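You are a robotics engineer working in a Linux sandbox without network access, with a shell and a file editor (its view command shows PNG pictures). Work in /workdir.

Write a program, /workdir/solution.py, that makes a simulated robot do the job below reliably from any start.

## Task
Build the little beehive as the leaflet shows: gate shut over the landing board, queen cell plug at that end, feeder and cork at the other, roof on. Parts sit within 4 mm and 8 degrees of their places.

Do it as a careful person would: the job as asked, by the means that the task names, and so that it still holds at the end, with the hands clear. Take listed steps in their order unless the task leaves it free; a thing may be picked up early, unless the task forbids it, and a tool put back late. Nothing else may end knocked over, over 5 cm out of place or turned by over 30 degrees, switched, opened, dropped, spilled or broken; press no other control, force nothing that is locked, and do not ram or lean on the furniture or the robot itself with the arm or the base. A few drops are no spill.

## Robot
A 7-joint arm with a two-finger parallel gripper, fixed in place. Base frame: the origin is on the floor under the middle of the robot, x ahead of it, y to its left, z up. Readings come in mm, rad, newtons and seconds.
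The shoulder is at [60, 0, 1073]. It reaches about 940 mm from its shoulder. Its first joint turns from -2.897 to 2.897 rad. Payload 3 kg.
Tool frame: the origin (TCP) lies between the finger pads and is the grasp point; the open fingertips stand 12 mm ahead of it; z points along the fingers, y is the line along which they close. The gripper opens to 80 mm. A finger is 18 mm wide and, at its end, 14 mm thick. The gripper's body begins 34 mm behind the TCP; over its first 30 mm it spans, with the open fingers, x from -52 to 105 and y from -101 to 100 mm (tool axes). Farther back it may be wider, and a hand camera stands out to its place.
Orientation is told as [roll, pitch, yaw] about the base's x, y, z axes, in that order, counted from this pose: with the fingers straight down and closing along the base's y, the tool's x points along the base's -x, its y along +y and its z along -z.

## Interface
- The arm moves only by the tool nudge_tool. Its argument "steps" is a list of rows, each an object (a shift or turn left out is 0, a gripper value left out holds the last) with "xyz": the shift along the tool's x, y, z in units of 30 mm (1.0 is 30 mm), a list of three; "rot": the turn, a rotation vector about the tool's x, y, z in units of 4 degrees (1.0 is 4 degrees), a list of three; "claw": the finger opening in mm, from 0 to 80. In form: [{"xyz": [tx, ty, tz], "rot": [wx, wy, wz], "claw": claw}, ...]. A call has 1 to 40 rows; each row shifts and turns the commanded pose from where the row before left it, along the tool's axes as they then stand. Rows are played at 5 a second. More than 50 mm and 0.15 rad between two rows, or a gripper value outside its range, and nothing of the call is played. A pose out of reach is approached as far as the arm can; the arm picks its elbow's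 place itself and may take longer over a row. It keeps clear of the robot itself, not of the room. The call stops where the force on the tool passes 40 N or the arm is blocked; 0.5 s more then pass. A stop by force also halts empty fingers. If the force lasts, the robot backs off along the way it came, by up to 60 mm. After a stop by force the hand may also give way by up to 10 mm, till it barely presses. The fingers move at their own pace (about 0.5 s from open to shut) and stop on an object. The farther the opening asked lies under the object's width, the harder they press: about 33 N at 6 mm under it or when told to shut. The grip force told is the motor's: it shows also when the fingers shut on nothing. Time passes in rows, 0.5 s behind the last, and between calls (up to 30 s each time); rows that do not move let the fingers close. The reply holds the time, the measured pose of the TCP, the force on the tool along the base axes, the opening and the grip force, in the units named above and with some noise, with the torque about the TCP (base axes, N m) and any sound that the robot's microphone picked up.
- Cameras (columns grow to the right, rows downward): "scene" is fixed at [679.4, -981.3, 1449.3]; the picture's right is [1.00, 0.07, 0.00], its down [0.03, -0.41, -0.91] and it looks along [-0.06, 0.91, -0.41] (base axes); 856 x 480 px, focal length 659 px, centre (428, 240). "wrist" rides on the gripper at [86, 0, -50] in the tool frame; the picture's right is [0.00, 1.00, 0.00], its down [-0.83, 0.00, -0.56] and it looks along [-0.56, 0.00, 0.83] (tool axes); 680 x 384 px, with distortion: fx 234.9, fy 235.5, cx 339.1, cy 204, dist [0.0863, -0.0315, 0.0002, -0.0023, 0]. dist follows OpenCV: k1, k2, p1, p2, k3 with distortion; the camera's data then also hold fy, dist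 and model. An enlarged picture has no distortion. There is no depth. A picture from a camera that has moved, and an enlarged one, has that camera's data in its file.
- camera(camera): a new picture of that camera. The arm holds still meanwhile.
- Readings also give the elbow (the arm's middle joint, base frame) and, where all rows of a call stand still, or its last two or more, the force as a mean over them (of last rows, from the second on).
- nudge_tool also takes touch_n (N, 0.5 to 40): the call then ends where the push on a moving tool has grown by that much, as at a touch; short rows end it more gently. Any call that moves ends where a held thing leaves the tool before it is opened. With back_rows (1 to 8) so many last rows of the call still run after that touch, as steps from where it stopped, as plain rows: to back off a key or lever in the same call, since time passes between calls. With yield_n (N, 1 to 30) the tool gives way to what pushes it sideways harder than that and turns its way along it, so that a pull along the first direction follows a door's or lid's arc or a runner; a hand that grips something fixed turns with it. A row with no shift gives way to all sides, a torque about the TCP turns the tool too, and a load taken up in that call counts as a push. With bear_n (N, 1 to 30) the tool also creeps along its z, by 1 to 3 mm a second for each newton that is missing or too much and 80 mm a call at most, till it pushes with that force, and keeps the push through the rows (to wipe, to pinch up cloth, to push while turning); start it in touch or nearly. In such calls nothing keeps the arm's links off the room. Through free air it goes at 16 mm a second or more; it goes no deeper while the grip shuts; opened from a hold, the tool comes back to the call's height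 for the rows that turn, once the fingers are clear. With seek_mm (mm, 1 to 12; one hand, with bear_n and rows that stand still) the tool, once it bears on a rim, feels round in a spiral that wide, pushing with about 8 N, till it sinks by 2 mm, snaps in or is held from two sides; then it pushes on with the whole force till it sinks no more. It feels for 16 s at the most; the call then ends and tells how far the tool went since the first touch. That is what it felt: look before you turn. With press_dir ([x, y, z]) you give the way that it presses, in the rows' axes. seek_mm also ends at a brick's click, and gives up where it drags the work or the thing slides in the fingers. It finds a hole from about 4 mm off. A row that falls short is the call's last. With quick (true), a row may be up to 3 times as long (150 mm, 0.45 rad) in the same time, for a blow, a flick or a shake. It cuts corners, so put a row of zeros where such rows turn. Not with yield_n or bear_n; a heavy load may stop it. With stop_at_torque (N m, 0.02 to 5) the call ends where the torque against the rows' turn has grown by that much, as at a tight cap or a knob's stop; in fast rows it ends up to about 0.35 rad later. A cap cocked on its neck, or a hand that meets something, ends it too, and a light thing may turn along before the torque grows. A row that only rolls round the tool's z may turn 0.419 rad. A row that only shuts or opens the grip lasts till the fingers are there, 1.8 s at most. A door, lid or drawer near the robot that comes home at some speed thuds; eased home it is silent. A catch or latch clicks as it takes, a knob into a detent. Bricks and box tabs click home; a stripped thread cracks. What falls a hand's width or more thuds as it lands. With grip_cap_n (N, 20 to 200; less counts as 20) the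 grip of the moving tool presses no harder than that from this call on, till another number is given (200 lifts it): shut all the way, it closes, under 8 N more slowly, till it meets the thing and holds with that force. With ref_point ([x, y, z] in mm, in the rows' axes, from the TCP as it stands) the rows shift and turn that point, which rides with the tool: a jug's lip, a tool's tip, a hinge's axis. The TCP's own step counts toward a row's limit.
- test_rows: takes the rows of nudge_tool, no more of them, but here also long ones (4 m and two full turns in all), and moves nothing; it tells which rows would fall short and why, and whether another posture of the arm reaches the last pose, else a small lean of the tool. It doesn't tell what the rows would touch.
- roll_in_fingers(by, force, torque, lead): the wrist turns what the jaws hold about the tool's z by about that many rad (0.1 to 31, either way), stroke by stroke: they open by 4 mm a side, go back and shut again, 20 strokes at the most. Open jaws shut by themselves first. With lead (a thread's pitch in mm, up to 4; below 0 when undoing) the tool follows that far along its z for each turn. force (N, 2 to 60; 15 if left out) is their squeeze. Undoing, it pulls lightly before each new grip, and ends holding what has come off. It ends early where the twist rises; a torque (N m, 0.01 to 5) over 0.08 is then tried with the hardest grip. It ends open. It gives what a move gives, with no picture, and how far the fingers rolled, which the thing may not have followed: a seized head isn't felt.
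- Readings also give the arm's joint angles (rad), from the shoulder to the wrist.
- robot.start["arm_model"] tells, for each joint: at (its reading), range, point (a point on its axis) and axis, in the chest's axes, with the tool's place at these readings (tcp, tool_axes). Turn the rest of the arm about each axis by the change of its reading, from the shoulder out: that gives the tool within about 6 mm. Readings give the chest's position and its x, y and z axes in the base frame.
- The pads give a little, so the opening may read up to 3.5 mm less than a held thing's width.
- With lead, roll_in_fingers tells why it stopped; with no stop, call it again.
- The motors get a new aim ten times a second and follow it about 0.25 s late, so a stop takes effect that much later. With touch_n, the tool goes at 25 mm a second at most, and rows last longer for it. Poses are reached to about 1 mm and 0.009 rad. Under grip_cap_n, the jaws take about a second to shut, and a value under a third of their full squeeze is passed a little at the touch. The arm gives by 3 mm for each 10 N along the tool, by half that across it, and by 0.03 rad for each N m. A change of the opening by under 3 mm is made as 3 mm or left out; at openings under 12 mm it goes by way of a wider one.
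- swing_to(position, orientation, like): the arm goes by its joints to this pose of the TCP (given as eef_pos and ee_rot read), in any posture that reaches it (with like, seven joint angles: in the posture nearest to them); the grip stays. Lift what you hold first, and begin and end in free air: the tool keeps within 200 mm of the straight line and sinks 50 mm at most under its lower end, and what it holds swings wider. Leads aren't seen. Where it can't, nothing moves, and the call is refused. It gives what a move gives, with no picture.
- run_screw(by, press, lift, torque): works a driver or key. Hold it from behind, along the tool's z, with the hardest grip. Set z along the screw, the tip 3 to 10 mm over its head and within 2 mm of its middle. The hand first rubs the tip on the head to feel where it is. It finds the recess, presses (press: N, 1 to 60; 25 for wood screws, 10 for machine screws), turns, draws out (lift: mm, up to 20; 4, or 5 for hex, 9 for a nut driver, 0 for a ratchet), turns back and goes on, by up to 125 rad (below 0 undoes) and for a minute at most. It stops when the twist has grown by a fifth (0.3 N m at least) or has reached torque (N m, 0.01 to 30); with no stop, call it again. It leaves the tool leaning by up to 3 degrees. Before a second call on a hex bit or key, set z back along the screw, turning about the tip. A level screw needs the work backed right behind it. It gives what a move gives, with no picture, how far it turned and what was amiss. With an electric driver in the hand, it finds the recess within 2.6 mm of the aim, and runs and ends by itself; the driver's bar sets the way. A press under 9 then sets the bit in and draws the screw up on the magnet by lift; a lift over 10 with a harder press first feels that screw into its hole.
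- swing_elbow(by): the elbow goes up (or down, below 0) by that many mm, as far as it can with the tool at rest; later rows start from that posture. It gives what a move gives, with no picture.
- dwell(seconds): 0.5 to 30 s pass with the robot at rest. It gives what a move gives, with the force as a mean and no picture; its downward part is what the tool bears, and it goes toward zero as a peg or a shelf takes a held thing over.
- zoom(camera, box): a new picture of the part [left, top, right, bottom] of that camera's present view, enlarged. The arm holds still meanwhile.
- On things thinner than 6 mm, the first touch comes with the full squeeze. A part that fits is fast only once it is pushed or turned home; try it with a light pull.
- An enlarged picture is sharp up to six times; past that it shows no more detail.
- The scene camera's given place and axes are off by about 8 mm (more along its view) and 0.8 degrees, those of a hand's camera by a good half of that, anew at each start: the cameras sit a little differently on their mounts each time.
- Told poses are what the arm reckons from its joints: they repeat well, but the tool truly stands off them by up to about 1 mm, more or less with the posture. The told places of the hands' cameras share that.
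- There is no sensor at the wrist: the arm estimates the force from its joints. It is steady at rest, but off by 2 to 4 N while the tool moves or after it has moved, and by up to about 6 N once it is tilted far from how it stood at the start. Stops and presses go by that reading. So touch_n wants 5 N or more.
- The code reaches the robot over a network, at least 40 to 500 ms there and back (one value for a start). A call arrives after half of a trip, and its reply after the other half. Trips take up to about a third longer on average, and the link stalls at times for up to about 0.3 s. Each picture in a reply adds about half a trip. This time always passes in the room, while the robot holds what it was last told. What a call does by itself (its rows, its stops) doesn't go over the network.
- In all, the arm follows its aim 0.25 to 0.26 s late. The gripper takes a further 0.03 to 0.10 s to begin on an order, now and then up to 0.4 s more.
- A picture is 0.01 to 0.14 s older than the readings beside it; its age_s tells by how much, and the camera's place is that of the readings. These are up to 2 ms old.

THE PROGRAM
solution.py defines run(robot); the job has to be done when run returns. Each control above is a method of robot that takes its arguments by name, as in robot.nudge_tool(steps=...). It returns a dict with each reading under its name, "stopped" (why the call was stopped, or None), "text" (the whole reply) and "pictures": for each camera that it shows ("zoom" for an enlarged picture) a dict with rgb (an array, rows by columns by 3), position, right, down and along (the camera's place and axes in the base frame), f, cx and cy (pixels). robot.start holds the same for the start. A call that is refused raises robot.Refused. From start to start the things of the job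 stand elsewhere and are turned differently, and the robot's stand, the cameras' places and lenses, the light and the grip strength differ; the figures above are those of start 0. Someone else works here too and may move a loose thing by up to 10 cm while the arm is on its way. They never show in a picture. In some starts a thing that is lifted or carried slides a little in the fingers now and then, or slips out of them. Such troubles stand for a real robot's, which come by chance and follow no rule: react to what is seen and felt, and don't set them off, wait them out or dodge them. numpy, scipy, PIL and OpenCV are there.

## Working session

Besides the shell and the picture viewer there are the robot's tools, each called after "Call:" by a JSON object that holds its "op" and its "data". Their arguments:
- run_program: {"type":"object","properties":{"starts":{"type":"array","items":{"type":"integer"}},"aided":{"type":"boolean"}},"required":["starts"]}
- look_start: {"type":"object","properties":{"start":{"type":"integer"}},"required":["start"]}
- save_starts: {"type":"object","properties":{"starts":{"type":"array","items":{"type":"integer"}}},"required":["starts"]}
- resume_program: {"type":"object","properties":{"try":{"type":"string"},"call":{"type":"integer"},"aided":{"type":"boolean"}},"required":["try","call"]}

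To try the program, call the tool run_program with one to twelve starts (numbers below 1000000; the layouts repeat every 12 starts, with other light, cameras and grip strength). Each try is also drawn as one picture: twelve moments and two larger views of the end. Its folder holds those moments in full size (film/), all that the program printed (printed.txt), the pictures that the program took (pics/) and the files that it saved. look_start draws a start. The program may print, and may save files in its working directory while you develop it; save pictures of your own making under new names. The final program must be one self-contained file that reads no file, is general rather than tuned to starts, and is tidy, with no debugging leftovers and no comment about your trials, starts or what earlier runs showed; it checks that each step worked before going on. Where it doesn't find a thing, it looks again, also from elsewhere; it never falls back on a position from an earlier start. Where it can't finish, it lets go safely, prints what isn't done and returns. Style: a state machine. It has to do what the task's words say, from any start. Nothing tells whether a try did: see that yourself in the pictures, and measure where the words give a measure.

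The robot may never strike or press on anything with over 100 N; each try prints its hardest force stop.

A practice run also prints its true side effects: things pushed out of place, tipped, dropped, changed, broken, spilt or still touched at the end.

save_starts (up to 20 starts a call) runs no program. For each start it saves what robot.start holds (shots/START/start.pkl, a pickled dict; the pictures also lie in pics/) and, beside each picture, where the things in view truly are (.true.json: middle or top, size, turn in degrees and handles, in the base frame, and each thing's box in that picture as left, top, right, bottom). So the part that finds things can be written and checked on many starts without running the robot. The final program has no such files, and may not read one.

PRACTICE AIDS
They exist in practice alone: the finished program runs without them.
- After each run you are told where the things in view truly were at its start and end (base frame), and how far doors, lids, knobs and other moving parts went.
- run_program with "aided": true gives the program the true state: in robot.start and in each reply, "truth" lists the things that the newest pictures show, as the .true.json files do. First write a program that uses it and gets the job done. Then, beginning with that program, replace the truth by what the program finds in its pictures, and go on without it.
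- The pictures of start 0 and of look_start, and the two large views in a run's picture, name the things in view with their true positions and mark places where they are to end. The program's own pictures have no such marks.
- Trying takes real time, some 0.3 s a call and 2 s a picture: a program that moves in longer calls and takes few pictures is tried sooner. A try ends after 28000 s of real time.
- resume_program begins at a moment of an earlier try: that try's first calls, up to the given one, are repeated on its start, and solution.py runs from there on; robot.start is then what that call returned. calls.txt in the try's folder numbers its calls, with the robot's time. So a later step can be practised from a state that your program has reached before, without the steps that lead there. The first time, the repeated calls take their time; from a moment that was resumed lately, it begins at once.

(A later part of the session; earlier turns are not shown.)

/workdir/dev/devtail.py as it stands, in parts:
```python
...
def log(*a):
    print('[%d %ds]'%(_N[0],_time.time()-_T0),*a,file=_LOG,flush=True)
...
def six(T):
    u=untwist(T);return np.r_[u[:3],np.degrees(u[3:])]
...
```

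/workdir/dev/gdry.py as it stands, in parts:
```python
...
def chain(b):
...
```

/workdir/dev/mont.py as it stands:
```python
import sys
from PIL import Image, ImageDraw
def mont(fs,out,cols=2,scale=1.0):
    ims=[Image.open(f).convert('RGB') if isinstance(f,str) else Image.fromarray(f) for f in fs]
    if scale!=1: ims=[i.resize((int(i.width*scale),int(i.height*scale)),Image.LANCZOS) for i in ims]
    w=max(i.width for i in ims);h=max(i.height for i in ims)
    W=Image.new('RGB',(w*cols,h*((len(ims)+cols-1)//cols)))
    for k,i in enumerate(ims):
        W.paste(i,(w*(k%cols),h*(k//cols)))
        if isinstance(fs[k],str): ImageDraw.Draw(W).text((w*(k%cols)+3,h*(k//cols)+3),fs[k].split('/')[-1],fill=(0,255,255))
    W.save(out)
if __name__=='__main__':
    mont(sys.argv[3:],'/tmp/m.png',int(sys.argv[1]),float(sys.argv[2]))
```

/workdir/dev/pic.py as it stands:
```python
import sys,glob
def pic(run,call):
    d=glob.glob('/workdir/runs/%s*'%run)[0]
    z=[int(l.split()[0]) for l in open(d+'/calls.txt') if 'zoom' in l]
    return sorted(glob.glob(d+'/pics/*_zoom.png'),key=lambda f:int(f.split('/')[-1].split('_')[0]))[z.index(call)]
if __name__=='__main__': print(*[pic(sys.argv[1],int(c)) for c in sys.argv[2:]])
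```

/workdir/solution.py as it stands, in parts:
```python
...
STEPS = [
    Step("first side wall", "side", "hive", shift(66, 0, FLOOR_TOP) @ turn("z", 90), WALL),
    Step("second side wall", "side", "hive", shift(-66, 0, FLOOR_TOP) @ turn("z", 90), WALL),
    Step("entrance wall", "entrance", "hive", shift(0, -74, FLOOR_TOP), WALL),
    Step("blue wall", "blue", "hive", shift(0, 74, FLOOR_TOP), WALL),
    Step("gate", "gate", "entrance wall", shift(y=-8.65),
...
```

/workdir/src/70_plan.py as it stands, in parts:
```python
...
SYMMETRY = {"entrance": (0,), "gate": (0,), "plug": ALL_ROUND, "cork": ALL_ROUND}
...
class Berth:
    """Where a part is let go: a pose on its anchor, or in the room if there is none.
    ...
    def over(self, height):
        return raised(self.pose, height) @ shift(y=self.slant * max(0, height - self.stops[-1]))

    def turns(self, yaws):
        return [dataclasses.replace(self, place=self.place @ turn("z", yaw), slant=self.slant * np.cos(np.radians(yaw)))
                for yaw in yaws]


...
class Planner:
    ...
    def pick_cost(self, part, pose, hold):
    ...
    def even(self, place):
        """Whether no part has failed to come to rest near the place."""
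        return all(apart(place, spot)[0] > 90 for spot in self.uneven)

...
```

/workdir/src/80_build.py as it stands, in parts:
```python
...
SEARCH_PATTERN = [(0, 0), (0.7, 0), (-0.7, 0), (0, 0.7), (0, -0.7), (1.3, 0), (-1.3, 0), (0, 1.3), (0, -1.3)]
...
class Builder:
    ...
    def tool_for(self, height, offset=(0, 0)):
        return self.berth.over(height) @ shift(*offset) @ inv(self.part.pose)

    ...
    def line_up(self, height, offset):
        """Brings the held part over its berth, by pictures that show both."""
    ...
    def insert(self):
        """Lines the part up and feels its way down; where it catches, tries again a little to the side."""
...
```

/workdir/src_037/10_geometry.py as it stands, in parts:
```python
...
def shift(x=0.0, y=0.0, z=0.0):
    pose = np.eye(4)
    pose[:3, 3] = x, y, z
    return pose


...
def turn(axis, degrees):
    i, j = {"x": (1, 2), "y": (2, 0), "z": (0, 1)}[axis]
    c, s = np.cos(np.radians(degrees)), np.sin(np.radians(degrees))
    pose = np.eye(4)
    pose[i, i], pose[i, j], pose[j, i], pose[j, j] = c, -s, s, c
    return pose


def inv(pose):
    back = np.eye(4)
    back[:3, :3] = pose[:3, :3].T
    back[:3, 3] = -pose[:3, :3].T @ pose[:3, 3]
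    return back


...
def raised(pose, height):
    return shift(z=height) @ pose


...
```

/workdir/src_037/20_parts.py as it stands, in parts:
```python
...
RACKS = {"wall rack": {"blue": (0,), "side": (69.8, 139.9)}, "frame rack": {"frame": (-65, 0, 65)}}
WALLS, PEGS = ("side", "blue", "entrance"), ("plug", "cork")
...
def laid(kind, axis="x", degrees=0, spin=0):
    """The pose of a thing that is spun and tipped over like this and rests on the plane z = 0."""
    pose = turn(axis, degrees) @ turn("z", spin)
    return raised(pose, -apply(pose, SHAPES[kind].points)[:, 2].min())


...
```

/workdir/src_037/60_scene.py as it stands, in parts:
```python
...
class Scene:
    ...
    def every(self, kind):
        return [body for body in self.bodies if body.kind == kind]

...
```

```bash
cd /workdir && cp -r src src_038 && python3 - <<'E'
import sys; sys.path.insert(0,'/workdir/dev'); from ed import sub
sub('20_','''USUAL_RESTS =''','''GATE_IN_SLOT = shift(y=-4.9) @ turn("x", -28.5)
USUAL_RESTS =''')
sub('50_','''        for slot, yaw in itertools.product(RACKS.get(kind, {})''','''        if (other.kind, kind) == ("wall rack", "gate"):
            yield from (slot @ GATE_IN_SLOT for slot in gate_slots(other))
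        for slot, yaw in itertools.product(RACKS.get(kind, {})''')
sub('50_','''def guesses(kind''','''def gate_slots(rack):
    """The side walls' slots in their rack, either way round; the gate can be stood up in them."""
    return [rack.pose @ shift(y=slot) @ turn("z", yaw) for slot in RACKS["wall rack"]["side"] for yaw in (0, 180)]


def guesses(kind''')
sub('70_','''            for rack, slot, yaw in itertools.product(scene.every("wall rack"), RACKS["wall rack"]["side"], (0, 180)):
                place = rack.pose @ shift(y=slot) @ turn("z", yaw) @ shift(y=-2.8) @ laid("gate", "x", -17)
                if self.even(place):
                    yield Berth(None, place, (30,), (3, 2), force=5, seated=9,
                                search=[(0, y) for y in (0, 4, -4, 8, -8)])
''','''            for slot in filter(self.even, itertools.chain(*map(gate_slots, scene.every("wall rack")))):
                place = slot @ shift(y=-2.8) @ laid("gate", "x", -17)
                yield Berth(None, place, (30,), (3, 2), force=5, seated=9, sway=inv(place) @ slot @ GATE_IN_SLOT,
                            search=tuple(shift(y=y) for y in (4, -4, 8, -8)))
''')
sub('70_','''    Above the last stop it may come in at a slant along its y axis.
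''','''    Above the last stop it may come in at a slant along its y axis.  Where it catches, it is tried
    again at the offsets of the search.  Once it is let go, it settles by the sway.
''')
sub('70_','''    search: tuple = ((0, 0),)
''','''    search: tuple = ()
    sway: np.ndarray = dataclasses.field(default_factory=shift)
''')
sub('70_','''self.pick_cost(part, stage.pose, hold) for hold, cost in onward.items()]''','''self.pick_cost(part, stage.pose @ stage.sway, hold) for hold, cost in onward.items()]''')
sub('80_','''SEARCH_PATTERN = [(0, 0), (0.7, 0), (-0.7, 0), (0, 0.7), (0, -0.7), (1.3, 0), (-1.3, 0), (0, 1.3), (0, -1.3)]
''','''SEARCH = tuple(shift(x * size, y * size) for size in (0.7, 1.3) for x, y in ((1, 0), (-1, 0), (0, 1), (0, -1)))
GATE_SEARCH = tuple(shift(x) @ foot_inward(2 * k) for k, x in enumerate((0, 0.7, -0.7, 1.3, -1.3), 1))
''')
sub('80_','''WALL = dict(stops''','''def foot_inward(degrees):
    """Swings the gate about its top, with its foot towards the wall."""
    return shift(z=85) @ turn("x", degrees) @ shift(z=-85)


WALL = dict(stops''')
sub('80_','''         dict(tolerance=(0.4, 1.2), drop=True, room=0.5, force=5, slant=-0.14),
         shift(0, -1.2, 85) @ turn("x", 3.7) @ shift(z=-85)),''','''         dict(tolerance=(0.4, 1.2), drop=True, room=0.5, force=5, slant=-0.14), shift(y=-1.2) @ foot_inward(3.7)),''')
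sub('80_','''            return [Berth(self.hive, raised(place, height), (135 - height, 61 - height), price=height, **step.berth)
                    for height in (45, 46.3, 47.5)]
        if part.kind in PEGS and not upright:
            berth = Berth(anchor, raised(place, 4.5), (45, 24), (0.35, 0.35), drop=True, opening=6, room=1)
            return berth.turns(range(0, 360, 15))
        return Berth(anchor, place @ step.aside, **step.berth).turns(SYMMETRY.get(part.kind, (0, 180)))
''','''            return [Berth(self.hive, raised(place, height), (135 - height, 61 - height), search=GATE_SEARCH,
                          price=height, **step.berth) for height in (45, 46.3, 47.5)]
        if part.kind in PEGS and not upright:
            return Berth(anchor, raised(place, 4.5), (45, 24), (0.35, 0.35), drop=True, opening=6, room=1,
                         search=SEARCH).turns(range(0, 360, 15))
        return Berth(anchor, place @ step.aside, search=SEARCH, **step.berth).turns(SYMMETRY.get(part.kind, (0, 180)))
''')
sub('80_','''    def tool_for(self, height, offset=(0, 0)):
        return self.berth.over(height) @ shift(*offset) @ inv(self.part.pose)''','''    def tool_for(self, height, offset=np.eye(4)):
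        return self.berth.over(height) @ offset @ inv(self.part.pose)''')
sub('80_','''    def line_up(self, height, offset):''','''    def line_up(self, height, offset=np.eye(4)):''')
sub('80_','''            self.line_up(height, (0, 0))
        for offset in SEARCH_PATTERN if berth.anchor else berth.search:''','''            self.line_up(height)
        for offset in (np.eye(4), *berth.search):''')
sub('80_','''log("  down", offset, "height''','''log("  down", six(offset)[[0, 1, 3]], "height''')
sub('80_','''        part.pose, part.held = berth.pose, False''','''        part.pose, part.held = berth.pose @ berth.sway, False''')
E
grep -n "def tool_for" -B1 -A3 src/80_*; cat dev/inject.py | head -60; cat inj
```

```text
267-
268:    def tool_for(self, height, offset=np.eye(4)):
269-        return self.berth.over(height) @ offset @ inv(self.part.pose)
270-
271-    def carry(self):
# dev: open the fingers once in mid-carry for some steps, then let the normal recovery run
_carry,_giveup=Builder.carry,Builder.give_up
def carry(self):
    if self.step.name not in DROPS: return _carry(self)
    DROPS.remove(self.step.name)
    sc,arm,part=self.scene,self.arm,self.part;robot=arm.robot
    goal=arm.within_reach(sc.lifted(self.tool_for(self.berth.stops[0]),CRUISE-6),4)
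    way=divide(arm.aim,sc.way_to(goal,arm.aim),34)
    k=min(len(way)-1,int(RNG.integers(*DEV.get('rows',(0,7)))))
    rows=rows_through(arm.aim,way[:k+1]);rows[k]['claw']=min(80,self.hold.width+10)
    arm.note(robot.nudge_tool(steps=rows));arm.aim=arm.pose
    log('INJECT',self.step.name,k,'of',len(way),'low %.0f'%sc.lowest(arm.aim))
    arm.move(arm.within_reach(sc.lifted(raised(arm.aim,60),CRUISE),4));arm.fingers(0)
    part.pose=inv(arm.pose)@way[k]@part.pose
    raise Setback('injected')
def give_up(self):
    log('GIVEUP',self.step and self.step.name,self.trouble)
    if not self.step or self.scene.load or self.step.kind in('side','blue','entrance'): return _giveup(self)
    STEPS[:]=[s for s in STEPS if s is not self.step and s.on!=self.step.name and s.kind!='roof']
    return self.choose
Builder.carry,Builder.give_up=carry,give_up
_run=run
def run(robot):
    global DROPS,RNG
    RNG=np.random.default_rng(int(robot.start['pictures']['wrist']['rgb'].sum()))
    DROPS={str(RNG.choice(n.split('|'))) for n in DEV['drops']};log(DROPS)
    _run(robot)
#!/bin/sh
# ./inj RUN : what followed each injected drop
for f in runs/$1*/log.txt; do echo "== $(basename $(dirname $f)) $(tail -1 $f | cut -c1-14)"; grep -E "INJECT|refound|SETBACK|GIVEUP|CHECKPOINT|route hold|  drag |STATE (press|shove|centre)" $f | python3 -c "
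import sys,re
on=False;out=''
for l in sys.stdin:
    n=l.split()[0][1:];l=re.sub(r' +',' ',l.split(']',1)[1].strip()).replace('[ ','[')
    if l.startswith('INJECT'): on=True;out='['+n+'] '+l[7:];continue
    if l.startswith('SETBACK') and not on and 'injected' not in l: on=True;out='['+n+'] NOMINAL'
    if not on or 'injected' in l or 'slipped out' in l and 'NOMINAL' not in out: continue
    if l.startswith('CHECKPOINT'): print(' ',out+' OK');on=False
    elif l.startswith('GIVEUP'): print(' ',out+' **GIVEUP');on=False
    elif l.startswith('refound'): out+=' >found'+l[l.index('['):].replace('. ',' ').replace('.]',']')
    elif l.startswith('route'): out+=' >'+('stage' if 'berth None' in l else 'place')
    elif l.startswith('drag'): out+=' >drag'
    elif l.startswith('STATE'): out+=' >'+l.split()[1]
    else: out+=' !'+n+':'+l[8:].replace('the ','')[:34]
if on: print(' ',out+' ...')
"; done | cut -c1-${W:-330}
```

```bash
cd /workdir && ./mk "dict(steps=5,drops=['gate'],rows=(3,9))" && cat dev/inject.py >> solution.py && cat >> solution.py <<'E'
STEPS[4].aside=shift(y=-1.2)@foot_inward(-1.5)
E
python3 -m py_compile solution.py
```

```text
2662 solution.py
```

Call:
{"op": "run_program", "data": {"starts": [36,37,38,39,40,41]}}

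```text
start 36: the program ran to its end; ended at 618 s after 306 calls; force stops 0; side effects: none; picture: runs/039_start36/film.png
truly, at the start (base frame, mm): hive floor middle [561.0, 330.0, 816.0], turned 138.0 degrees; notched side wall middle [385.0, 442.0, 790.0], turned -45.0 degrees; notched side wall middle [435.0, 491.0, 790.0], turned -45.0 degrees; blue end wall middle [484.0, 541.0, 804.0], turned -45.0 degrees; entrance wall middle [322.0, 378.0, 804.0], turned -45.0 degrees; wax frame middle [212.0, 516.0, 782.0], turned -45.0 degrees; wax frame middle [258.0, 562.0, 782.0], turned -45.0 degrees; wax frame middle [304.0, 608.0, 782.0], turned -45.0 degrees; red feeder middle [578.0, 576.0, 782.0], turned 152.0 degrees; entrance gate middle [546.0, 170.0, 758.0], turned 125.0 degrees; cover board middle [752.0, 325.0, 748.0], turned 49.0 degrees; cover board middle [733.0, 103.0, 748.0], turned -43.0 degrees; queen cell plug middle [624.0, 75.0, 750.0], turned 152.0 degrees; cork stopper middle [697.0, 4.0, 773.0], turned -45.0 degrees; hive roof middle [891.0, 187.0, 766.0], turned -114.0 degrees
truly, at the end (base frame, mm): hive floor middle [561.0, 333.0, 816.0], turned 139.0 degrees; notched side wall middle [501.0, 365.0, 814.0], turned -131.0 degrees; notched side wall middle [601.0, 278.0, 814.0], turned -131.0 degrees; blue end wall middle [502.0, 266.0, 828.0], turned -41.0 degrees; entrance wall middle [603.0, 381.0, 828.0], turned 139.0 degrees; wax frame middle [212.0, 516.0, 782.0], turned -45.0 degrees; wax frame middle [258.0, 562.0, 782.0], turned -45.0 degrees; wax frame middle [304.0, 608.0, 782.0], turned -45.0 degrees; red feeder middle [578.0, 576.0, 782.0], turned 152.0 degrees; entrance gate middle [611.0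, 390.0, 809.0], turned 139.0 degrees; cover board middle [752.0, 325.0, 748.0], turned 49.0 degrees; cover board middle [733.0, 103.0, 748.0], turned -43.0 degrees; queen cell plug middle [624.0, 75.0, 750.0], turned 152.0 degrees; cork stopper middle [697.0, 4.0, 773.0], turned -45.0 degrees; hive roof middle [891.0, 187.0, 766.0], turned -114.0 degrees; leaflet middle [789.0, 600.0, 873.0], turned -50.0 degrees
Setback: the fingers missed the gate
Setback: injected
Setback: the gate slipped out of the fingers
The hive is built.

start 37: the program ran to its end; ended at 574 s after 318 calls; force stops 0; side effects: none; picture: runs/039_start37/film.png
truly, at the start (base frame, mm): hive floor middle [546.0, 502.0, 816.0], turned 133.0 degrees; notched side wall middle [315.0, 513.0, 790.0], turned -45.0 degrees; notched side wall middle [364.0, 562.0, 790.0], turned -45.0 degrees; blue end wall middle [414.0, 612.0, 804.0], turned -45.0 degrees; entrance wall middle [251.0, 449.0, 804.0], turned -45.0 degrees; wax frame middle [141.0, 587.0, 782.0], turned -45.0 degrees; wax frame middle [187.0, 633.0, 782.0], turned -45.0 degrees; wax frame middle [233.0, 679.0, 782.0], turned -45.0 degrees; red feeder middle [361.0, 796.0, 782.0], turned 46.0 degrees; entrance gate middle [422.0, 303.0, 745.0], turned 102.0 degrees; cover board middle [604.0, 321.0, 748.0], turned 12.0 degrees; cover board middle [713.0, 121.0, 748.0], turned -25.0 degrees; queen cell plug middle [504.0, 255.0, 750.0], turned -117.0 degrees; cork stopper middle [626.0, 74.0, 773.0], turned -45.0 degrees; hive roof middle [890.0, 319.0, 766.0], turned -120.0 degrees
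truly, at the end (base frame, mm): hive floor middle [546.0, 502.0, 816.0], turned 133.0 degrees; notched side wall middle [490.0, 540.0, 814.0], turned -137.0 degrees; notched side wall middle [581.0, 444.0, 814.0], turned 43.0 degrees; blue end wall middle [482.0, 441.0, 828.0], turned -47.0 degrees; entrance wall middle [593.0, 545.0, 828.0], turned 133.0 degrees; wax frame middle [141.0, 587.0, 782.0], turned -45.0 degrees; wax frame middle [187.0, 633.0, 782.0], turned -45.0 degrees; wax frame middle [233.0, 679.0, 782.0], turned -45.0 degrees; red feeder middle [361.0, 796.0, 782.0], turned 46.0 degrees; entrance gate middle [601.0, 554.0, 809.0], turned 133.0 degrees; cover board middle [604.0, 321.0, 748.0], turned 12.0 degrees; cover board middle [755.0, 185.0, 748.0], turned -78.0 degrees; queen cell plug middle [504.0, 255.0, 750.0], turned -117.0 degrees; cork stopper middle [1017.0, 397.0, 750.0], turned -112.0 degrees; hive roof middle [890.0, 320.0, 766.0], turned -120.0 degrees; leaflet middle [716.0, 677.0, 873.0], turned -41.0 degrees
Setback: injected
Setback: the gate slipped out of the fingers
Setback: the gate does not go in
The hive is built.

start 38: the program crashed; ended at 2699 s after 960 calls; force stops 0; side effects: hive gate on the floor; picture: runs/039_start38/film.png
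truly, at the start (base frame, mm): hive floor middle [491.0, 392.0, 816.0], turned 125.0 degrees; notched side wall middle [315.0, 513.0, 790.0], turned -45.0 degrees; notched side wall middle [364.0, 562.0, 790.0], turned -45.0 degrees; blue end wall middle [414.0, 612.0, 804.0], turned -45.0 degrees; entrance wall middle [251.0, 449.0, 804.0], turned -45.0 degrees; wax frame middle [141.0, 587.0, 782.0], turned -45.0 degrees; wax frame middle [187.0, 633.0, 782.0], turned -45.0 degrees; wax frame middle [233.0, 679.0, 782.0], turned -45.0 degrees; red feeder middle [367.0, 839.0, 782.0], turned 175.0 degrees; entrance gate middle [410.0, 208.0, 745.0], turned -123.0 degrees; cover board middle [629.0, 274.0, 748.0], turned -144.0 degrees; cover board middle [680.0, 106.0, 748.0], turned 138.0 degrees; queen cell plug middle [497.0, 175.0, 750.0], turned 105.0 degrees; cork stopper middle [626.0, 74.0, 773.0], turned -45.0 degrees; hive roof middle [836.0, 241.0, 766.0], turned 42.0 degrees
truly, at the end (base frame, mm): hive floor middle [500.0, 416.0, 816.0], turned 126.0 degrees; notched side wall middle [448.0, 460.0, 814.0], turned 36.0 degrees; notched side wall middle [526.0, 354.0, 814.0], turned -144.0 degrees; blue end wall middle [427.0, 363.0, 828.0], turned -54.0 degrees; entrance wall middle [551.0, 453.0, 828.0], turned 126.0 degrees; wax frame middle [141.0, 587.0, 782.0], turned -45.0 degrees; wax frame middle [187.0, 633.0, 782.0], turned -45.0 degrees; wax frame middle [233.0, 679.0, 782.0], turned -45.0 degrees; red feeder middle [367.0, 839.0, 782.0], turned 175.0 degrees; cover board middle [629.0, 274.0, 748.0], turned -144.0 degrees; cover board middle [680.0, 106.0, 748.0], turned 138.0 degrees; queen cell plug middle [497.0, 175.0, 750.0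], turned 105.0 degrees; cork stopper middle [626.0, 74.0, 773.0], turned -45.0 degrees; hive roof middle [836.0, 241.0, 766.0], turned 42.0 degrees
Setback: the hive is not where it was
Setback: injected
Setback: the gate slipped out of the fingers
Setback: the gate is not in sight
Setback: the gate is not in sight
Setback: the gate is not where it was
Setback: the fingers missed the gate
Setback: the gate is not in sight
Setback: the gate is not in sight
Setback: the gate is not in sight
AttributeError: 'Builder' object has no attribute 'trouble'
AttributeError: 'Builder' object has no attribute 'trouble'
AttributeError: 'Builder' object has no attribute 'trouble'
Traceback (most recent call last):
  File "solution.py", line 2689, in run
    _run(robot)
    ~~~~^^^^^^^
  File "solution.py", line 2661, in run
    else: Builder(robot).run()
          ~~~~~~~~~~~~~~~~~~^^
  File "solution.py", line 2143, in run
    self.give_up()
    ~~~~~~~~~~~~^^
  File "solution.py", line 2679, in give_up
    log('GIVEUP',self.step and self.step.name,self.trouble)
                                              ^^^^^^^^^^^^
AttributeError: 'Builder' object has no attribute 'trouble'

start 39: the program ran to its end; ended at 426 s after 235 calls; force stops 0; side effects: none; picture: runs/039_start39/film.png
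truly, at the start (base frame, mm): hive floor middle [593.0, 309.0, 816.0], turned -43.0 degrees; notched side wall middle [421.0, 407.0, 790.0], turned -45.0 degrees; notched side wall middle [470.0, 456.0, 790.0], turned -45.0 degrees; blue end wall middle [520.0, 506.0, 804.0], turned -45.0 degrees; entrance wall middle [357.0, 343.0, 804.0], turned -45.0 degrees; wax frame middle [247.0, 481.0, 782.0], turned -45.0 degrees; wax frame middle [293.0, 527.0, 782.0], turned -45.0 degrees; wax frame middle [339.0, 573.0, 782.0], turned -45.0 degrees; red feeder middle [521.0, 683.0, 782.0], turned -63.0 degrees; entrance gate middle [676.0, 123.0, 745.0], turned 54.0 degrees; cover board middle [780.0, 259.0, 748.0], turned 47.0 degrees; cover board middle [817.0, 43.0, 748.0], turned -52.0 degrees; queen cell plug middle [534.0, 156.0, 750.0], turned 77.0 degrees; cork stopper middle [732.0, -32.0, 773.0], turned -45.0 degrees; hive roof middle [917.0, 177.0, 766.0], turned -54.0 degrees
truly, at the end (base frame, mm): hive floor middle [593.0, 308.0, 816.0], turned -43.0 degrees; notched side wall middle [652.0, 274.0, 814.0], turned -133.0 degrees; notched side wall middle [556.0, 365.0, 814.0], turned -133.0 degrees; blue end wall middle [654.0, 373.0, 828.0], turned 137.0 degrees; entrance wall middle [550.0, 262.0, 828.0], turned -43.0 degrees; wax frame middle [247.0, 481.0, 782.0], turned -45.0 degrees; wax frame middle [293.0, 527.0, 782.0], turned -45.0 degrees; wax frame middle [339.0, 573.0, 782.0], turned -45.0 degrees; red feeder middle [521.0, 683.0, 782.0], turned -63.0 degrees; entrance gate middle [542.0, 254.0, 809.0], turned -43.0 degrees; cover board middle [780.0, 259.0, 748.0], turned 47.0 degrees; cover board middle [817.0, 43.0, 748.0], turned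 -52.0 degrees; queen cell plug middle [534.0, 156.0, 750.0], turned 77.0 degrees; cork stopper middle [732.0, -32.0, 773.0], turned -45.0 degrees; hive roof middle [917.0, 177.0, 766.0], turned -54.0 degrees; leaflet middle [817.0, 549.0, 873.0], turned -43.0 degrees
Setback: injected
Setback: the gate slipped out of the fingers
The hive is built.

start 40: the program ran to its end; ended at 621 s after 315 calls; force stops 0; side effects: none; picture: runs/039_start40/film.png
truly, at the start (base frame, mm): hive floor middle [522.0, 311.0, 816.0], turned -43.0 degrees; notched side wall middle [385.0, 442.0, 790.0], turned -45.0 degrees; notched side wall middle [435.0, 491.0, 790.0], turned -45.0 degrees; blue end wall middle [484.0, 541.0, 804.0], turned -45.0 degrees; entrance wall middle [322.0, 378.0, 804.0], turned -45.0 degrees; wax frame middle [212.0, 516.0, 782.0], turned -45.0 degrees; wax frame middle [258.0, 562.0, 782.0], turned -45.0 degrees; wax frame middle [304.0, 608.0, 782.0], turned -45.0 degrees; red feeder middle [389.0, 726.0, 782.0], turned 120.0 degrees; entrance gate middle [552.0, 142.0, 785.0], turned -45.0 degrees; cover board middle [693.0, 244.0, 748.0], turned 40.0 degrees; cover board middle [758.0, 42.0, 748.0], turned -37.0 degrees; queen cell plug middle [578.0, 189.0, 750.0], turned -175.0 degrees; cork stopper middle [697.0, 4.0, 773.0], turned -45.0 degrees; hive roof middle [924.0, 161.0, 766.0], turned -60.0 degrees
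truly, at the end (base frame, mm): hive floor middle [521.0, 311.0, 816.0], turned -42.0 degrees; notched side wall middle [580.0, 277.0, 814.0], turned -132.0 degrees; notched side wall middle [482.0, 366.0, 814.0], turned 47.0 degrees; blue end wall middle [581.0, 377.0, 828.0], turned -42.0 degrees; entrance wall middle [479.0, 263.0, 828.0], turned -42.0 degrees; wax frame middle [212.0, 516.0, 782.0], turned -45.0 degrees; wax frame middle [258.0, 562.0, 782.0], turned -45.0 degrees; wax frame middle [304.0, 608.0, 782.0], turned -45.0 degrees; red feeder middle [389.0, 726.0, 782.0], turned 120.0 degrees; entrance gate middle [470.0, 254.0, 809.0], turned -42.0 degrees; cover board middle [693.0, 244.0, 748.0], turned 40.0 degrees; cover board middle [758.0, 42.0, 748.0], turned -37.0 degrees; queen cell plug middle [578.0, 189.0, 750.0], turned -175.0 degrees; cork stopper middle [697.0, 4.0, 773.0], turned -45.0 degrees; hive roof middle [924.0, 161.0, 766.0], turned -60.0 degrees
Setback: injected
Setback: the gate slipped out of the fingers
The hive is built.

start 41: the program ran to its end; ended at 472 s after 276 calls; force stops 0; side effects: none; picture: runs/039_start41/film.png
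truly, at the start (base frame, mm): hive floor middle [471.0, 363.0, 816.0], turned -46.0 degrees; notched side wall middle [350.0, 477.0, 790.0], turned -45.0 degrees; notched side wall middle [400.0, 527.0, 790.0], turned -45.0 degrees; blue end wall middle [449.0, 576.0, 804.0], turned -45.0 degrees; entrance wall middle [286.0, 414.0, 804.0], turned -45.0 degrees; wax frame middle [177.0, 552.0, 782.0], turned -45.0 degrees; wax frame middle [223.0, 598.0, 782.0], turned -45.0 degrees; wax frame middle [269.0, 643.0, 782.0], turned -45.0 degrees; red feeder middle [381.0, 735.0, 782.0], turned -171.0 degrees; entrance gate middle [589.0, 206.0, 745.0], turned 115.0 degrees; cover board middle [630.0, 315.0, 748.0], turned 58.0 degrees; cover board middle [688.0, 156.0, 748.0], turned -45.0 degrees; queen cell plug middle [575.0, 85.0, 750.0], turned -136.0 degrees; cork stopper middle [661.0, 39.0, 773.0], turned -45.0 degrees; hive roof middle [905.0, 221.0, 766.0], turned 21.0 degrees
truly, at the end (base frame, mm): hive floor middle [472.0, 361.0, 816.0], turned -47.0 degrees; notched side wall middle [528.0, 323.0, 814.0], turned -137.0 degrees; notched side wall middle [437.0, 419.0, 814.0], turned 43.0 degrees; blue end wall middle [536.0, 422.0, 828.0], turned -47.0 degrees; entrance wall middle [425.0, 318.0, 828.0], turned -47.0 degrees; wax frame middle [177.0, 552.0, 782.0], turned -45.0 degrees; wax frame middle [223.0, 598.0, 782.0], turned -45.0 degrees; wax frame middle [269.0, 643.0, 782.0], turned -45.0 degrees; red feeder middle [381.0, 735.0, 782.0], turned -171.0 degrees; entrance gate middle [417.0, 309.0, 809.0], turned -47.0 degrees; cover board middle [629.0, 316.0, 748.0], turned 58.0 degrees; cover board middle [684.0, 151.0, 748.0], turned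 -39.0 degrees; queen cell plug middle [575.0, 85.0, 750.0], turned -136.0 degrees; cork stopper middle [661.0, 39.0, 773.0], turned -45.0 degrees; hive roof middle [905.0, 221.0, 766.0], turned 21.0 degrees; leaflet middle [678.0, 597.0, 873.0], turned -43.0 degrees
Setback: injected
Setback: the gate slipped out of the fingers
The hive is built.
```

```bash
cd /workdir; sed -i "s/,self.trouble)/)/" dev/inject.py; for s in 36 37 39 40 41; do echo "== $s"; awk '/STATE locate gate/{on=1} on' runs/039_start$s/log.txt | grep -E "INJECT|SETBACK|refound|route|RESCUE|drag|  down |measure|stop: .*40" | sed 's/  */ /g' | cut -c1-190; done
```

```text
== 36
[172 446s] route hold [ 0. 10.14 20. 56.23 56.23 -76.68] tool polar [ 18.77 495.89 780.78 0. -0.13 16.25] berth None [ 6.7 696.27 773.8 0.45 0.26 120.32]
[180 455s] SETBACK the fingers missed the gate
[200 544s] refound gate [607. 174. 751.] up [ 0.01 -1. -0. ]
[206 560s] route hold [ 0. -19.5 79. -94.15 94.15 49.01] tool polar [ 15.6 600.68 763.62 0.36 0.49 -38.49] berth None [ 52.64 617.76 823.14 0.09 0.66 172.48]
[216 574s] INJECT gate 5 of 41 low 177
[218 576s] SETBACK injected
[218 576s] SETBACK the gate slipped out of the fingers
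[238 650s] refound gate [605. 176. 751.] up [ 0.01 -1. 0. ]
[244 666s] route hold [ 0. -19.5 79. -94.15 94.15 49.01] tool polar [ 15.87 599.29 763.66 0.36 0.49 -38.69] berth None [ 52.64 617.76 823.14 0.09 0.66 172.48]
[263 700s] down [0. 0. 0.] height -0.3 [-1.3 -0.4 3.4]
[272 708s] route hold [ 0. -13.2 88. 127.28 127.28 -0. ] tool polar [ 52.94 593.55 825.69 -0.07 -0.5 -7.48] berth hive [ 35.45 681.96 897.92 0. -0.03 13.55]
[291 735s] down [0. 0. 0.] height 9.7 [-0.1 -0.2 -0.7]
[297 743s] down [0. 2.97 2. ] height 0.0 [-0.6 -0.2 -0.8]
[305 755s] measure [0.73 0.66 0.29 0.26 0.47 0.63 0.38 0.38 0.3 0.3 0.31 0.25] [-0.65 -0.74 0.34] 1.0
== 37
[155 376s] route hold [ 0. 2. 68. 78.39 78.39 -62.91] tool polar [ 38.78 490.6 760.85 0. -0.02 -26.53] berth None [ 21.56 554.81 759.35 -0. -0. 8.44]
[164 391s] INJECT gate 7 of 8 low 169
[166 393s] SETBACK injected
[166 393s] SETBACK the gate slipped out of the fingers
[186 487s] refound gate [780. 423. 744.] up [-0. 0.97 0.22]
[191 512s] STATE drag gate
[191 512s] drag gate [ 30.58 838.32 769.66 -0. -0.35 -0.15] [-30.05 -23.04 0. ]
[203 534s] dragged [-27.72 -22.11 -0.06] [-0.03 -0.06 0.18]
[204 536s] route hold [ 0. 3.6 45. 67.44 -67.44 70.45] tool polar [ 30.24 798.76 756.37 -0.26 -0.08 108.59] berth None [ 19.51 696.45 755.94 -0.26 -0.05 100.49]
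[217 554s] down [0. 0. 0.] height 14.9 [0. 0.8 0.4]
[218 555s] down [0. 0. 0.] height 13.3 [-0.3 0.9 1.1]
[219 556s] SETBACK the gate does not go in
[232 574s] down [0. 0. 0.] height -0.8 [0.4 0.2 2.5]
[255 646s] refound gate [753. 401. 744.] up [-0. 0.97 0.23]
[261 660s] route hold [ 0. 2. 68. 67.44 67.44 -70.45] tool polar [ 28.71 806.97 760.48 -0.26 -0.08 -69.74] berth None [ 21.28 553.64 759.35 0.04 -0.26 8.72]
[276 684s] down [0. 0. 0.] height -0.9 [-1.1 -1.1 0.1]
[285 691s] route hold [ 0. -4.27 89.14 109.16 109.16 -31.3 ] tool polar [ 21.68 575.4 759.36 -0.1 0.77 8.99] berth hive [ 45.58 771.58 897.36 -0.02 -0.59 -2.3 ]
[303 718s] down [0. 0. 0.] height 10.1 [-0.9 -0.1 0.7]
[309 725s] down [0. 2.97 2. ] height -0.1 [-1.3 -0.2 0. ]
[317 735s] measure [0.85 0.78 0.36 0.33 0.59 0.75 0.44 0.37 0.36 0.34 0.36 0.32] [ 0.08 -0.85 0.16] 0.2
== 39
[160 385s] route hold [ 0. 0.66 93.09 96.85 -96.85 46.2 ] tool polar [ 8.39 660.64 765.01 0.31 0.33 136.03] berth hive [ 27.89 551.33 901.85 -0.3 0.87 18.81]
[170 396s] INJECT gate 8 of 32 low 176
[172 397s] SETBACK injected
[172 397s] SETBACK the gate slipped out of the fingers
[193 490s] refound gate [717. 66. 745.] up [0.02 0.97 0.23]
[201 508s] route hold [ 0. 0.66 93.09 96.85 -96.85 46.2 ] tool polar [ 8.3 625.59 765.24 -0.31 -0.33 -40.21] berth hive [ 27.88 551.43 901.23 -0.3 0.87 18.84]
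[220 538s] down [0. 0. 0.] height 12.4 [-0.8 -1.6 1.1]
[226 547s] down [0. 2.97 2. ] height 3.2 [-0.4 -2.7 2.2]
[234 558s] measure [0.88 0.8 0.3 0.22 0.55 0.77 0.48 0.42 0.37 0.35 0.35 0.28] [-0.59 -0.14 0.08] 1.1
== 40
[157 383s] route hold [ 0. -13.2 88. -127.28 127.28 0. ] tool polar [ 15.73 505.55 827.91 0.02 -0.03 28.97] berth hive [ 31.63 476.38 897.44 -0.01 0.03 16.26]
[166 394s] INJECT gate 4 of 11 low 176
[168 396s] SETBACK injected
[168 396s] SETBACK the gate slipped out of the fingers
[199 536s] refound gate [584. 110. 758.] up [-1. 0.03 -0. ]
[205 569s] RESCUE 5.0741255032397135
[205 569s] route hold [-24.87 0.25 42.69 1.92 120.24 -1.07] tool polar [ 12.54 540.89 783.29 0.44 0.28 -57.54] berth None [ 41.97 731.37 798.75 0. -0. 48.03]
[224 599s] down [0. 0. 0.] height 16.9 [-0.7 -1.8 2. ]
[249 673s] refound gate [607. 493. 744.] up [-0.01 0.97 0.23]
[257 688s] route hold [ 0. 2. 45. 78.39 78.39 -62.91] tool polar [ 41.9 734.92 755.84 -0.01 -0.04 52.14] berth None [ 3.26 699.46 770.39 0. 0. 130.28]
[271 709s] down [0. 0. 0.] height -0.4 [-0.8 -3.2 0.6]
[282 720s] route hold [ 0. 0.66 93.09 96.85 -96.85 46.2 ] tool polar [ 6.4 670.84 780.83 -0.36 -0.25 -52.7 ] berth hive [ 32.08 489.84 901.72 -0.25 0.88 15.88]
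[302 749s] down [0. 0. 0.] height 11.8 [ 2.1 0.2 -1.4]
[306 754s] down [0. 2.97 2. ] height 0.1 [ 1.7 -0.1 -0.4]
[314 764s] measure [0.79 0.71 0.39 0.32 0.52 0.68 0.44 0.37 0.37 0.37 0.41 0.34] [ 0.15 -0.29 -0.23] 0.3
== 41
[161 388s] route hold [ 0. 2. 45. 78.39 -78.39 62.91] tool polar [ 21.35 564.97 754.22 -0.02 -0. 183.14] berth None [ 24.1 708.52 753.83 0. 0. 65.9 ]
[171 400s] INJECT gate 8 of 16 low 111
[173 401s] SETBACK injected
[173 401s] SETBACK the gate slipped out of the fingers
[193 500s] refound gate [617. 263. 749.] up [0. 1. 0.]
[198 519s] STATE drag gate
[198 519s] drag gate [ 25.29 616.72 771.83 0. -0. 74.99] [-7.3 -8.89 0. ]
[210 537s] dragged [-6.96 -8.73 0.95] [ 0.65 1.25 -0.06]
[211 543s] route hold [ 0. 2. 68. 67.44 -67.44 70.45] tool polar [ 22.95 618.4 759.59 -0.04 0. 118.91] berth None [ 21.82 706.58 758.8 -0.24 0.1 68.18]
[223 560s] down [0. 0. 0.] height 1.4 [-3. 1. 1.5]
[232 568s] route hold [ 0. -0.62 92.5 100.18 100.18 -42.52] tool polar [ 19.91 698.5 762.33 0.51 -0.18 -110.14] berth hive [ 40.95 477.5 900.24 -0.03 0.83 182.3 ]
[261 615s] down [0. 0. 0.] height 10.3 [-0.9 -0.4 3.4]
[267 623s] down [0. 2.97 2. ] height -0.4 [ 0.2 -0.8 0.2]
[275 637s] measure [0.76 0.69 0.31 0.26 0.5 0.66 0.44 0.38 0.36 0.26 0.35 0.28] [ 0.39 -0.53 1.05] 0.9
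```

View /workdir/runs/039_start37/film.png

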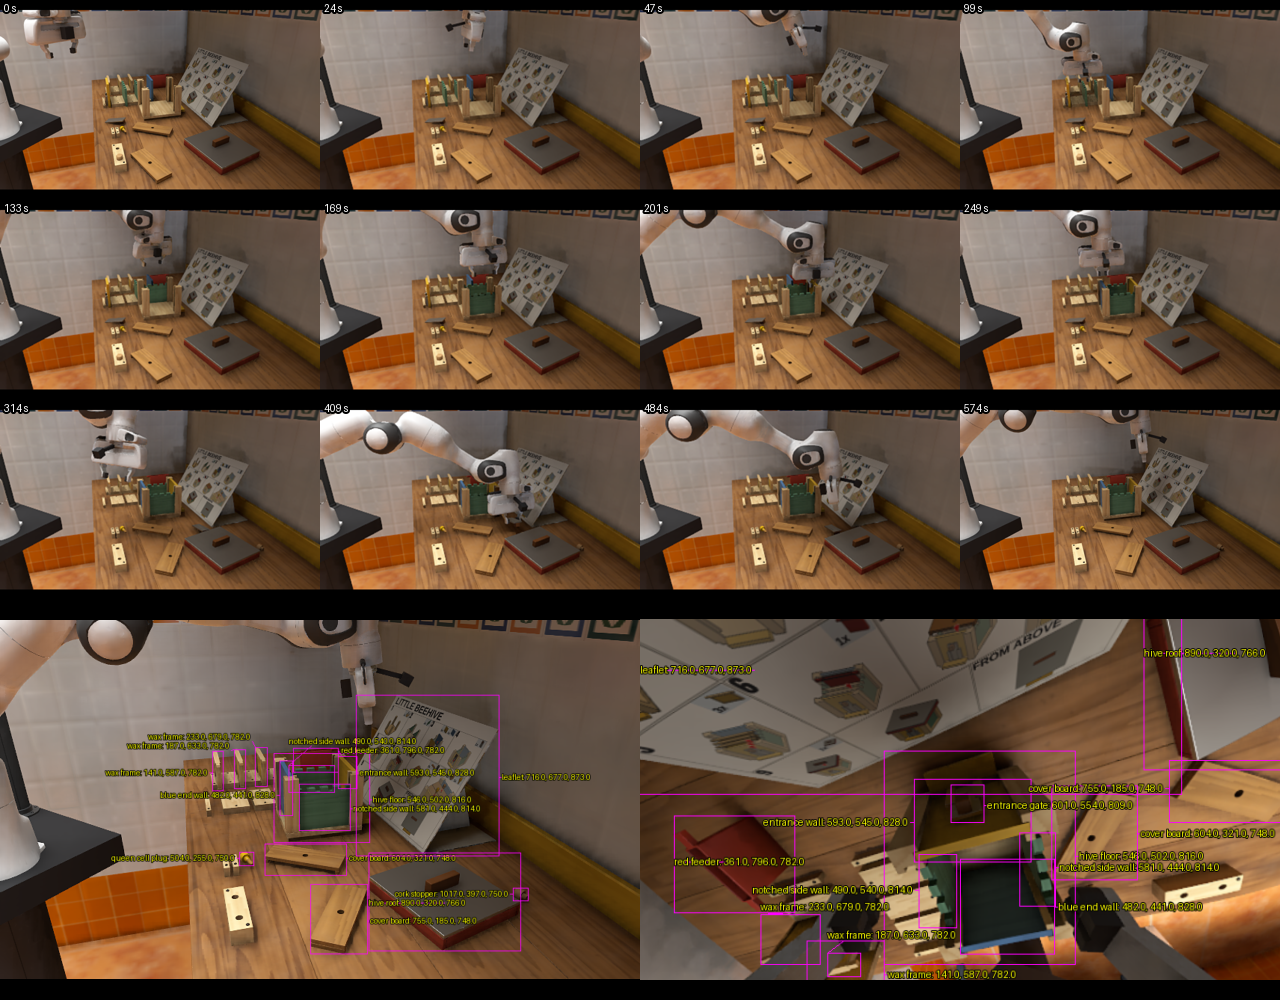

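```bash
cd /workdir && sed -n 153,182p runs/039_start37/calls.txt | cut -c1-110 | tr '\n' ';'; echo; awk '/STATE locate gate/{on=1} on' runs/039_start37/log.txt | head -30 | cut -c1-200; ls runs/039_start37/film; python3 dev/mont.py 3 0.7 $(python3 dev/pic.py 039_start37 $(grep zoom runs/039_start37/calls.txt | awk '$1>=152 && $1<=179{print $1}' | tail -6))
```

```text
153 261.6 s nudge_tool;154 261.6 s zoom;155 264.1 s test_rows;156 265.1 s nudge_tool;157 271.9 s nudge_tool;158 271.9 s zoom;159 273.1 s nudge_tool;160 275.7 s nudge_tool;161 277.2 s nudge_tool;162 278.7 s nudge_tool;163 278.7 s zoom;164 281.6 s nudge_tool;165 282.6 s nudge_tool;166 283.5 s nudge_tool;167 284.3 s nudge_tool;168 285.5 s nudge_tool;169 288.0 s nudge_tool;170 288.1 s zoom;171 289.1 s nudge_tool;172 292.9 s nudge_tool;173 293.0 s zoom;174 296.2 s nudge_tool;175 296.3 s zoom;176 299.5 s nudge_tool;177 299.6 s zoom;178 313.9 s nudge_tool;179 318.7 s nudge_tool;180 318.7 s zoom;181 322.0 s nudge_tool;182 322.1 s zoom;
[149 367s] STATE locate gate
[154 373s]   sight gate 1.03 [ 0.54 -1.58  0.63 -1.1   0.24  0.88]
[154 373s] STATE plan gate
[155 376s]   route hold [  0.     2.    68.    78.39  78.39 -62.91] tool polar [ 38.78 490.6  760.85   0.    -0.02 -26.53] berth None [ 21.56 554.81 759.35  -0.    -0.     8.44]
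[155 376s] STATE grasp gate
[158 382s]   sight gate 1.09 [ 0.45 -0.4  -0.46  1.92 -0.54  0.01]
[161 385s]   gap 35.3 squeeze 23.6
[163 388s]   in hand 0.92 [ 0.09 -0.2   0.91  0.24 -2.04 -0.42]
[163 388s] STATE carry gate
[164 391s] INJECT gate 7 of 8 low 169
[166 393s] SETBACK  injected
[166 393s] STATE recover gate
[166 393s] SETBACK  the gate slipped out of the fingers
[166 393s] STATE recover gate
[186 487s]   refind gate [781. 424. 742.] (np.float64(1.04), array([780., 423., 744.]), array([-0.  ,  0.97,  0.22]))
[186 487s]   refound gate [780. 423. 744.] up [-0.    0.97  0.22]
[186 487s] STATE locate gate
[191 500s]   sight gate 0.9 [-0.21 -0.33 -0.14  0.   -0.02 -0.52]
[191 500s] STATE plan gate
[191 512s] STATE drag gate
[191 512s]   drag gate [ 30.58 838.32 769.66  -0.    -0.35  -0.15] [-30.05 -23.04   0.  ]
[194 524s]   sight gate 1.17 [ 0.18 -1.74 -0.34 -0.29 -0.2  -0.31]
[196 527s]   stop: stopped in row 13: the force on the tool changed by as much as was asked; the commanded pose now lies on the row's line, as far along as the tool got [-1.3 -0.6  0.7]
[196 527s]   off [ 30.58 838.32 759.66  -0.    -0.35  -0.15] [ -4.55  -0.01 -11.9   -0.17   0.18   0.01] [ 19.  52. 119.] [ 0.68  1.27 -0.26  0.94  0.36  0.62 -0.15]
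[203 534s]   sight gate 1.15 [-4.93 -1.64 -1.12  0.25  0.14  0.48]
[203 534s]   dragged [-27.72 -22.11  -0.06] [-0.03 -0.06  0.18]
[203 534s] STATE plan gate
[204 536s]   route hold [  0.     3.6   45.    67.44 -67.44  70.45] tool polar [ 30.24 798.76 756.37  -0.26  -0.08 108.59] berth None [ 19.51 696.45 755.94  -0.26  -0.05 100.49]
[204 536s] STATE grasp gate
[207 539s]   sight gate 1.13 [-0.22 -1.39 -0.45 -0.09  0.02  0.38]
00_0s.png
01_24s.png
02_47s.png
03_99s.png
04_133s.png
05_169s.png
06_201s.png
07_249s.png
08_314s.png
09_409s.png
10_484s.png
11_574s.png
```

View /tmp/m.png

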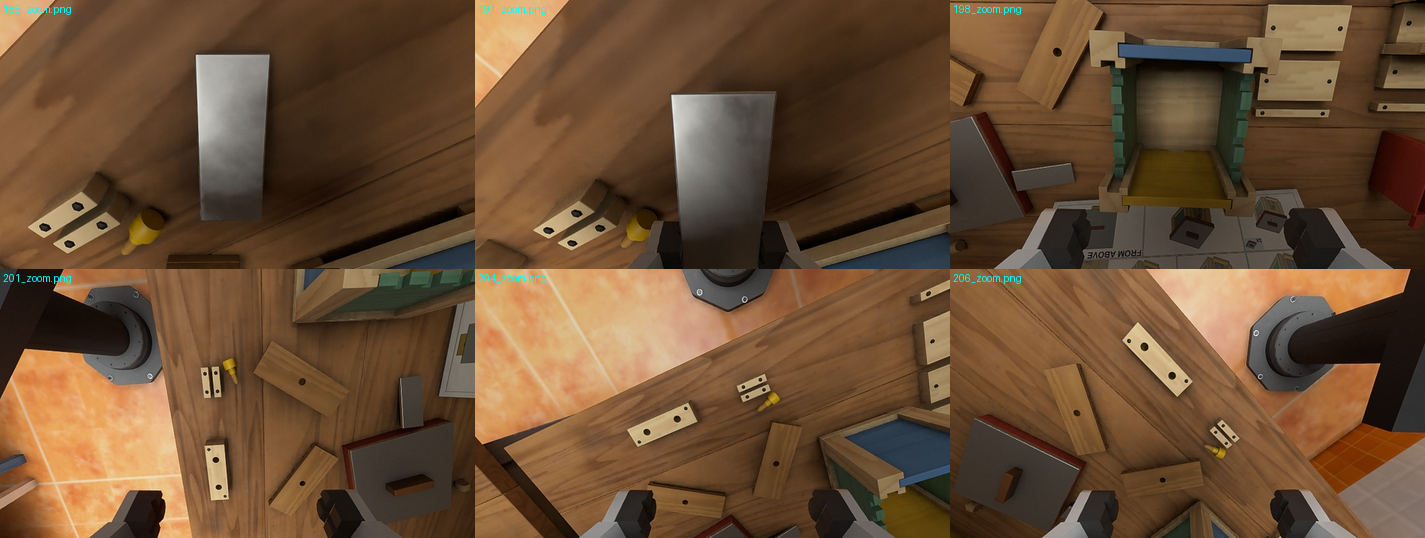

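```bash
cd /workdir && for r in 029_start96 031_start108 032_start120 039_start36; do echo "== $r"; awk '/STATE locate gate/{on=1} /CHECKPOINT [0-9]+ 5/{on=0} on' runs/$r/log.txt | grep -E "SETBACK|refound|route|RESCUE|drag|  down |gap|sight|in hand" | sed 's/  */ /g' | cut -c1-170 | head -12; done; cat runs/03[47]_start1{32,44}/printed.txt 2>/dev/null; python3 dev/mont.py 3 0.37 $(ls runs/039_start36/v1[67]*_sight_gate.jpg) $(ls runs/032_start120/v1[5-7]*_sight_gate.jpg | head -2) $(ls runs/031_start108/v1[5-7]*_sight_gate.jpg | head -2)
```

```text
== 029_start96
[250 754s] sight gate 1.13 [ 0.24 -0.63 0.11 0.41 -0.1 -1.34]
[251 793s] route hold [ 0. 10.14 20. 56.23 -56.23 76.68] tool polar [ 18.78 493.9 780.14 0.01 -0.13 196. ] berth None [ 6.67 694.1 773.13 0.45 0.26 -59.73]
[254 797s] sight gate 1.25 [ 0.02 -0.74 0.18 0.11 -0.02 0.63]
[257 802s] gap 34.9
[258 803s] SETBACK the arm did not arrive (stopped in row 3: the held thing left the tool; the commanded pose is now the measured one)
[258 803s] SETBACK the gate slipped out of the fingers
[278 902s] refound gate [536. 172. 752.] up [-0.85 0.53 0.01]
[283 915s] sight gate 0.74 [-0.68 0.59 -0.01 0.27 0.61 0.33]
[283 915s] STATE drag gate
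[283 921s] drag gate [ 19.68 511.89 787.15 0.13 -0.23 15.28] [ 15.03 -28.25 -0. ]
[286 925s] sight gate 1.01 [ 1.64 -0.83 0.26 -0.21 -0.34 0.42]
[294 934s] sight gate 0.56 [ 6.95 11.26 -7. -4.44 2.97 0.43]
== 031_start108
[208 583s] sight gate 1.1 [-0.03 0.17 0.54 0.75 -0.38 -3.1 ]
[209 604s] route hold [ 0. 10.14 20. 56.23 -56.23 76.68] tool polar [ 18.85 494.59 780.13 -0.02 -0.13 196.71] berth None [ 6.76 694.35 772.56 0.45 0.26 -59.71]
[212 608s] sight gate 1.19 [ 0.54 -2.12 0.14 0.07 -0.2 2.81]
[215 612s] gap 35.2
[224 632s] down (0, 0) height -0.6 [-2.5 0.9 -0.5]
[233 639s] sight gate 1.05 [ 0.34 -2. 0.22 -0.9 -1.37 -0.57]
[234 642s] route hold [ 0. 2. 68. 78.39 -78.39 62.91] tool polar [ 10.42 672.11 774.14 0.02 0. -64.84] berth None [ 19.05 644.85 759.05 0. 0. 100.95]
[237 645s] sight gate 1.04 [ 1.01 0.17 -1.08 0.55 -0.25 0.18]
[240 647s] gap 35.2
[248 663s] down (0, 0) height -0.5 [-0.7 -0.5 1.5]
[257 671s] sight gate 1.02 [-0.58 -1.88 0.74 0.23 0.78 -1.08]
[258 672s] route hold [ 0. -2.44 91.2 104.74 104.74 -37.09] tool polar [ 16.91 650.62 759.8 0.65 0.18 -76.81] berth hive [ 35.03 669.77 899.85 0.15 -0.6 13.79]
== 032_start120
[163 534s] sight gate 1.2 [ 0.57 -0.05 0.76 0.77 -0.33 -2.37]
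[164 574s] route hold [ 0. 10.14 20. 56.23 -56.23 76.68] tool polar [ 18.9 494.96 780.85 -0.01 -0.12 196.32] berth None [ 6.72 694.8 773.36 0.45 0.26 -59.69]
[167 578s] sight gate 1.29 [ 0.68 -1.44 0.12 -0.28 -0.1 2.33]
[170 582s] gap 35.0
[180 604s] down (0, 0) height -1.0 [1.9 0.9 2.1]
[189 613s] sight gate 1.01 [-0.31 -1.91 -0.37 -0.58 -0.19 -0.04]
[190 618s] route hold [ 0. 2. 68. 78.39 -78.39 62.91] tool polar [ 10.31 672.11 774.54 0.01 0. -63.48] berth None [ 18.96 645.99 759.81 0. 0. 101.04]
[194 622s] sight gate 1.18 [ 0.02 -0.42 -1.51 0.66 -0.14 0.07]
[197 625s] gap 35.0
[204 641s] down (0, 0) height -0.3 [1.8 0.6 1.4]
[212 648s] sight gate 1.05 [ 1.42 -2.04 2.75 -0.46 -0.07 -0.54]
[213 649s] route hold [ 0. -2.44 91.2 104.74 104.74 -37.09] tool polar [ 16.69 652.85 761.34 0.64 0.16 -77.06] berth hive [ 35. 671.01 899.67 0.14 -0.6 13.92]
== 039_start36
[171 430s] sight gate 1.17 [ 0.04 -0.23 0.1 0.3 -0.12 -1.96]
[172 446s] route hold [ 0. 10.14 20. 56.23 56.23 -76.68] tool polar [ 18.77 495.89 780.78 0. -0.13 16.25] berth None [ 6.7 696.27 773.8 0.45 0.26 120.32]
[175 449s] sight gate 1.32 [-0.39 -0.17 0.22 0.43 -0.02 -0.14]
[178 453s] gap 0.0 squeeze 17.8
[180 455s] SETBACK the fingers missed the gate
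[200 544s] refound gate [607. 174. 751.] up [ 0.01 -1. -0. ]
[205 558s] sight gate 1.12 [-0.33 1.23 -0.41 0.22 0.02 -0.55]
[206 560s] route hold [ 0. -19.5 79. -94.15 94.15 49.01] tool polar [ 15.6 600.68 763.62 0.36 0.49 -38.49] berth None [ 52.64 617.76 823.14 0.09 0.66 172.48]
[210 565s] sight gate 1.09 [-0.05 1.15 0.98 -1.62 0.04 2.11]
[213 569s] gap 15.5 squeeze 24.6
[215 572s] in hand 0.80 [-2.16 -0.13 3.75 0.36 -0.53 -0.47]
[218 576s] SETBACK injected
The hive is built.
Setback: the arm did not arrive (stopped in row 4: the held thing left the tool; the commanded pose is now the measured one)
Setback: the second side wall slipped out of the fingers
The hive is built.ls: cannot access 'runs/031_start108/v1[5-7]*_sight_gate.jpg': No such file or directory
```

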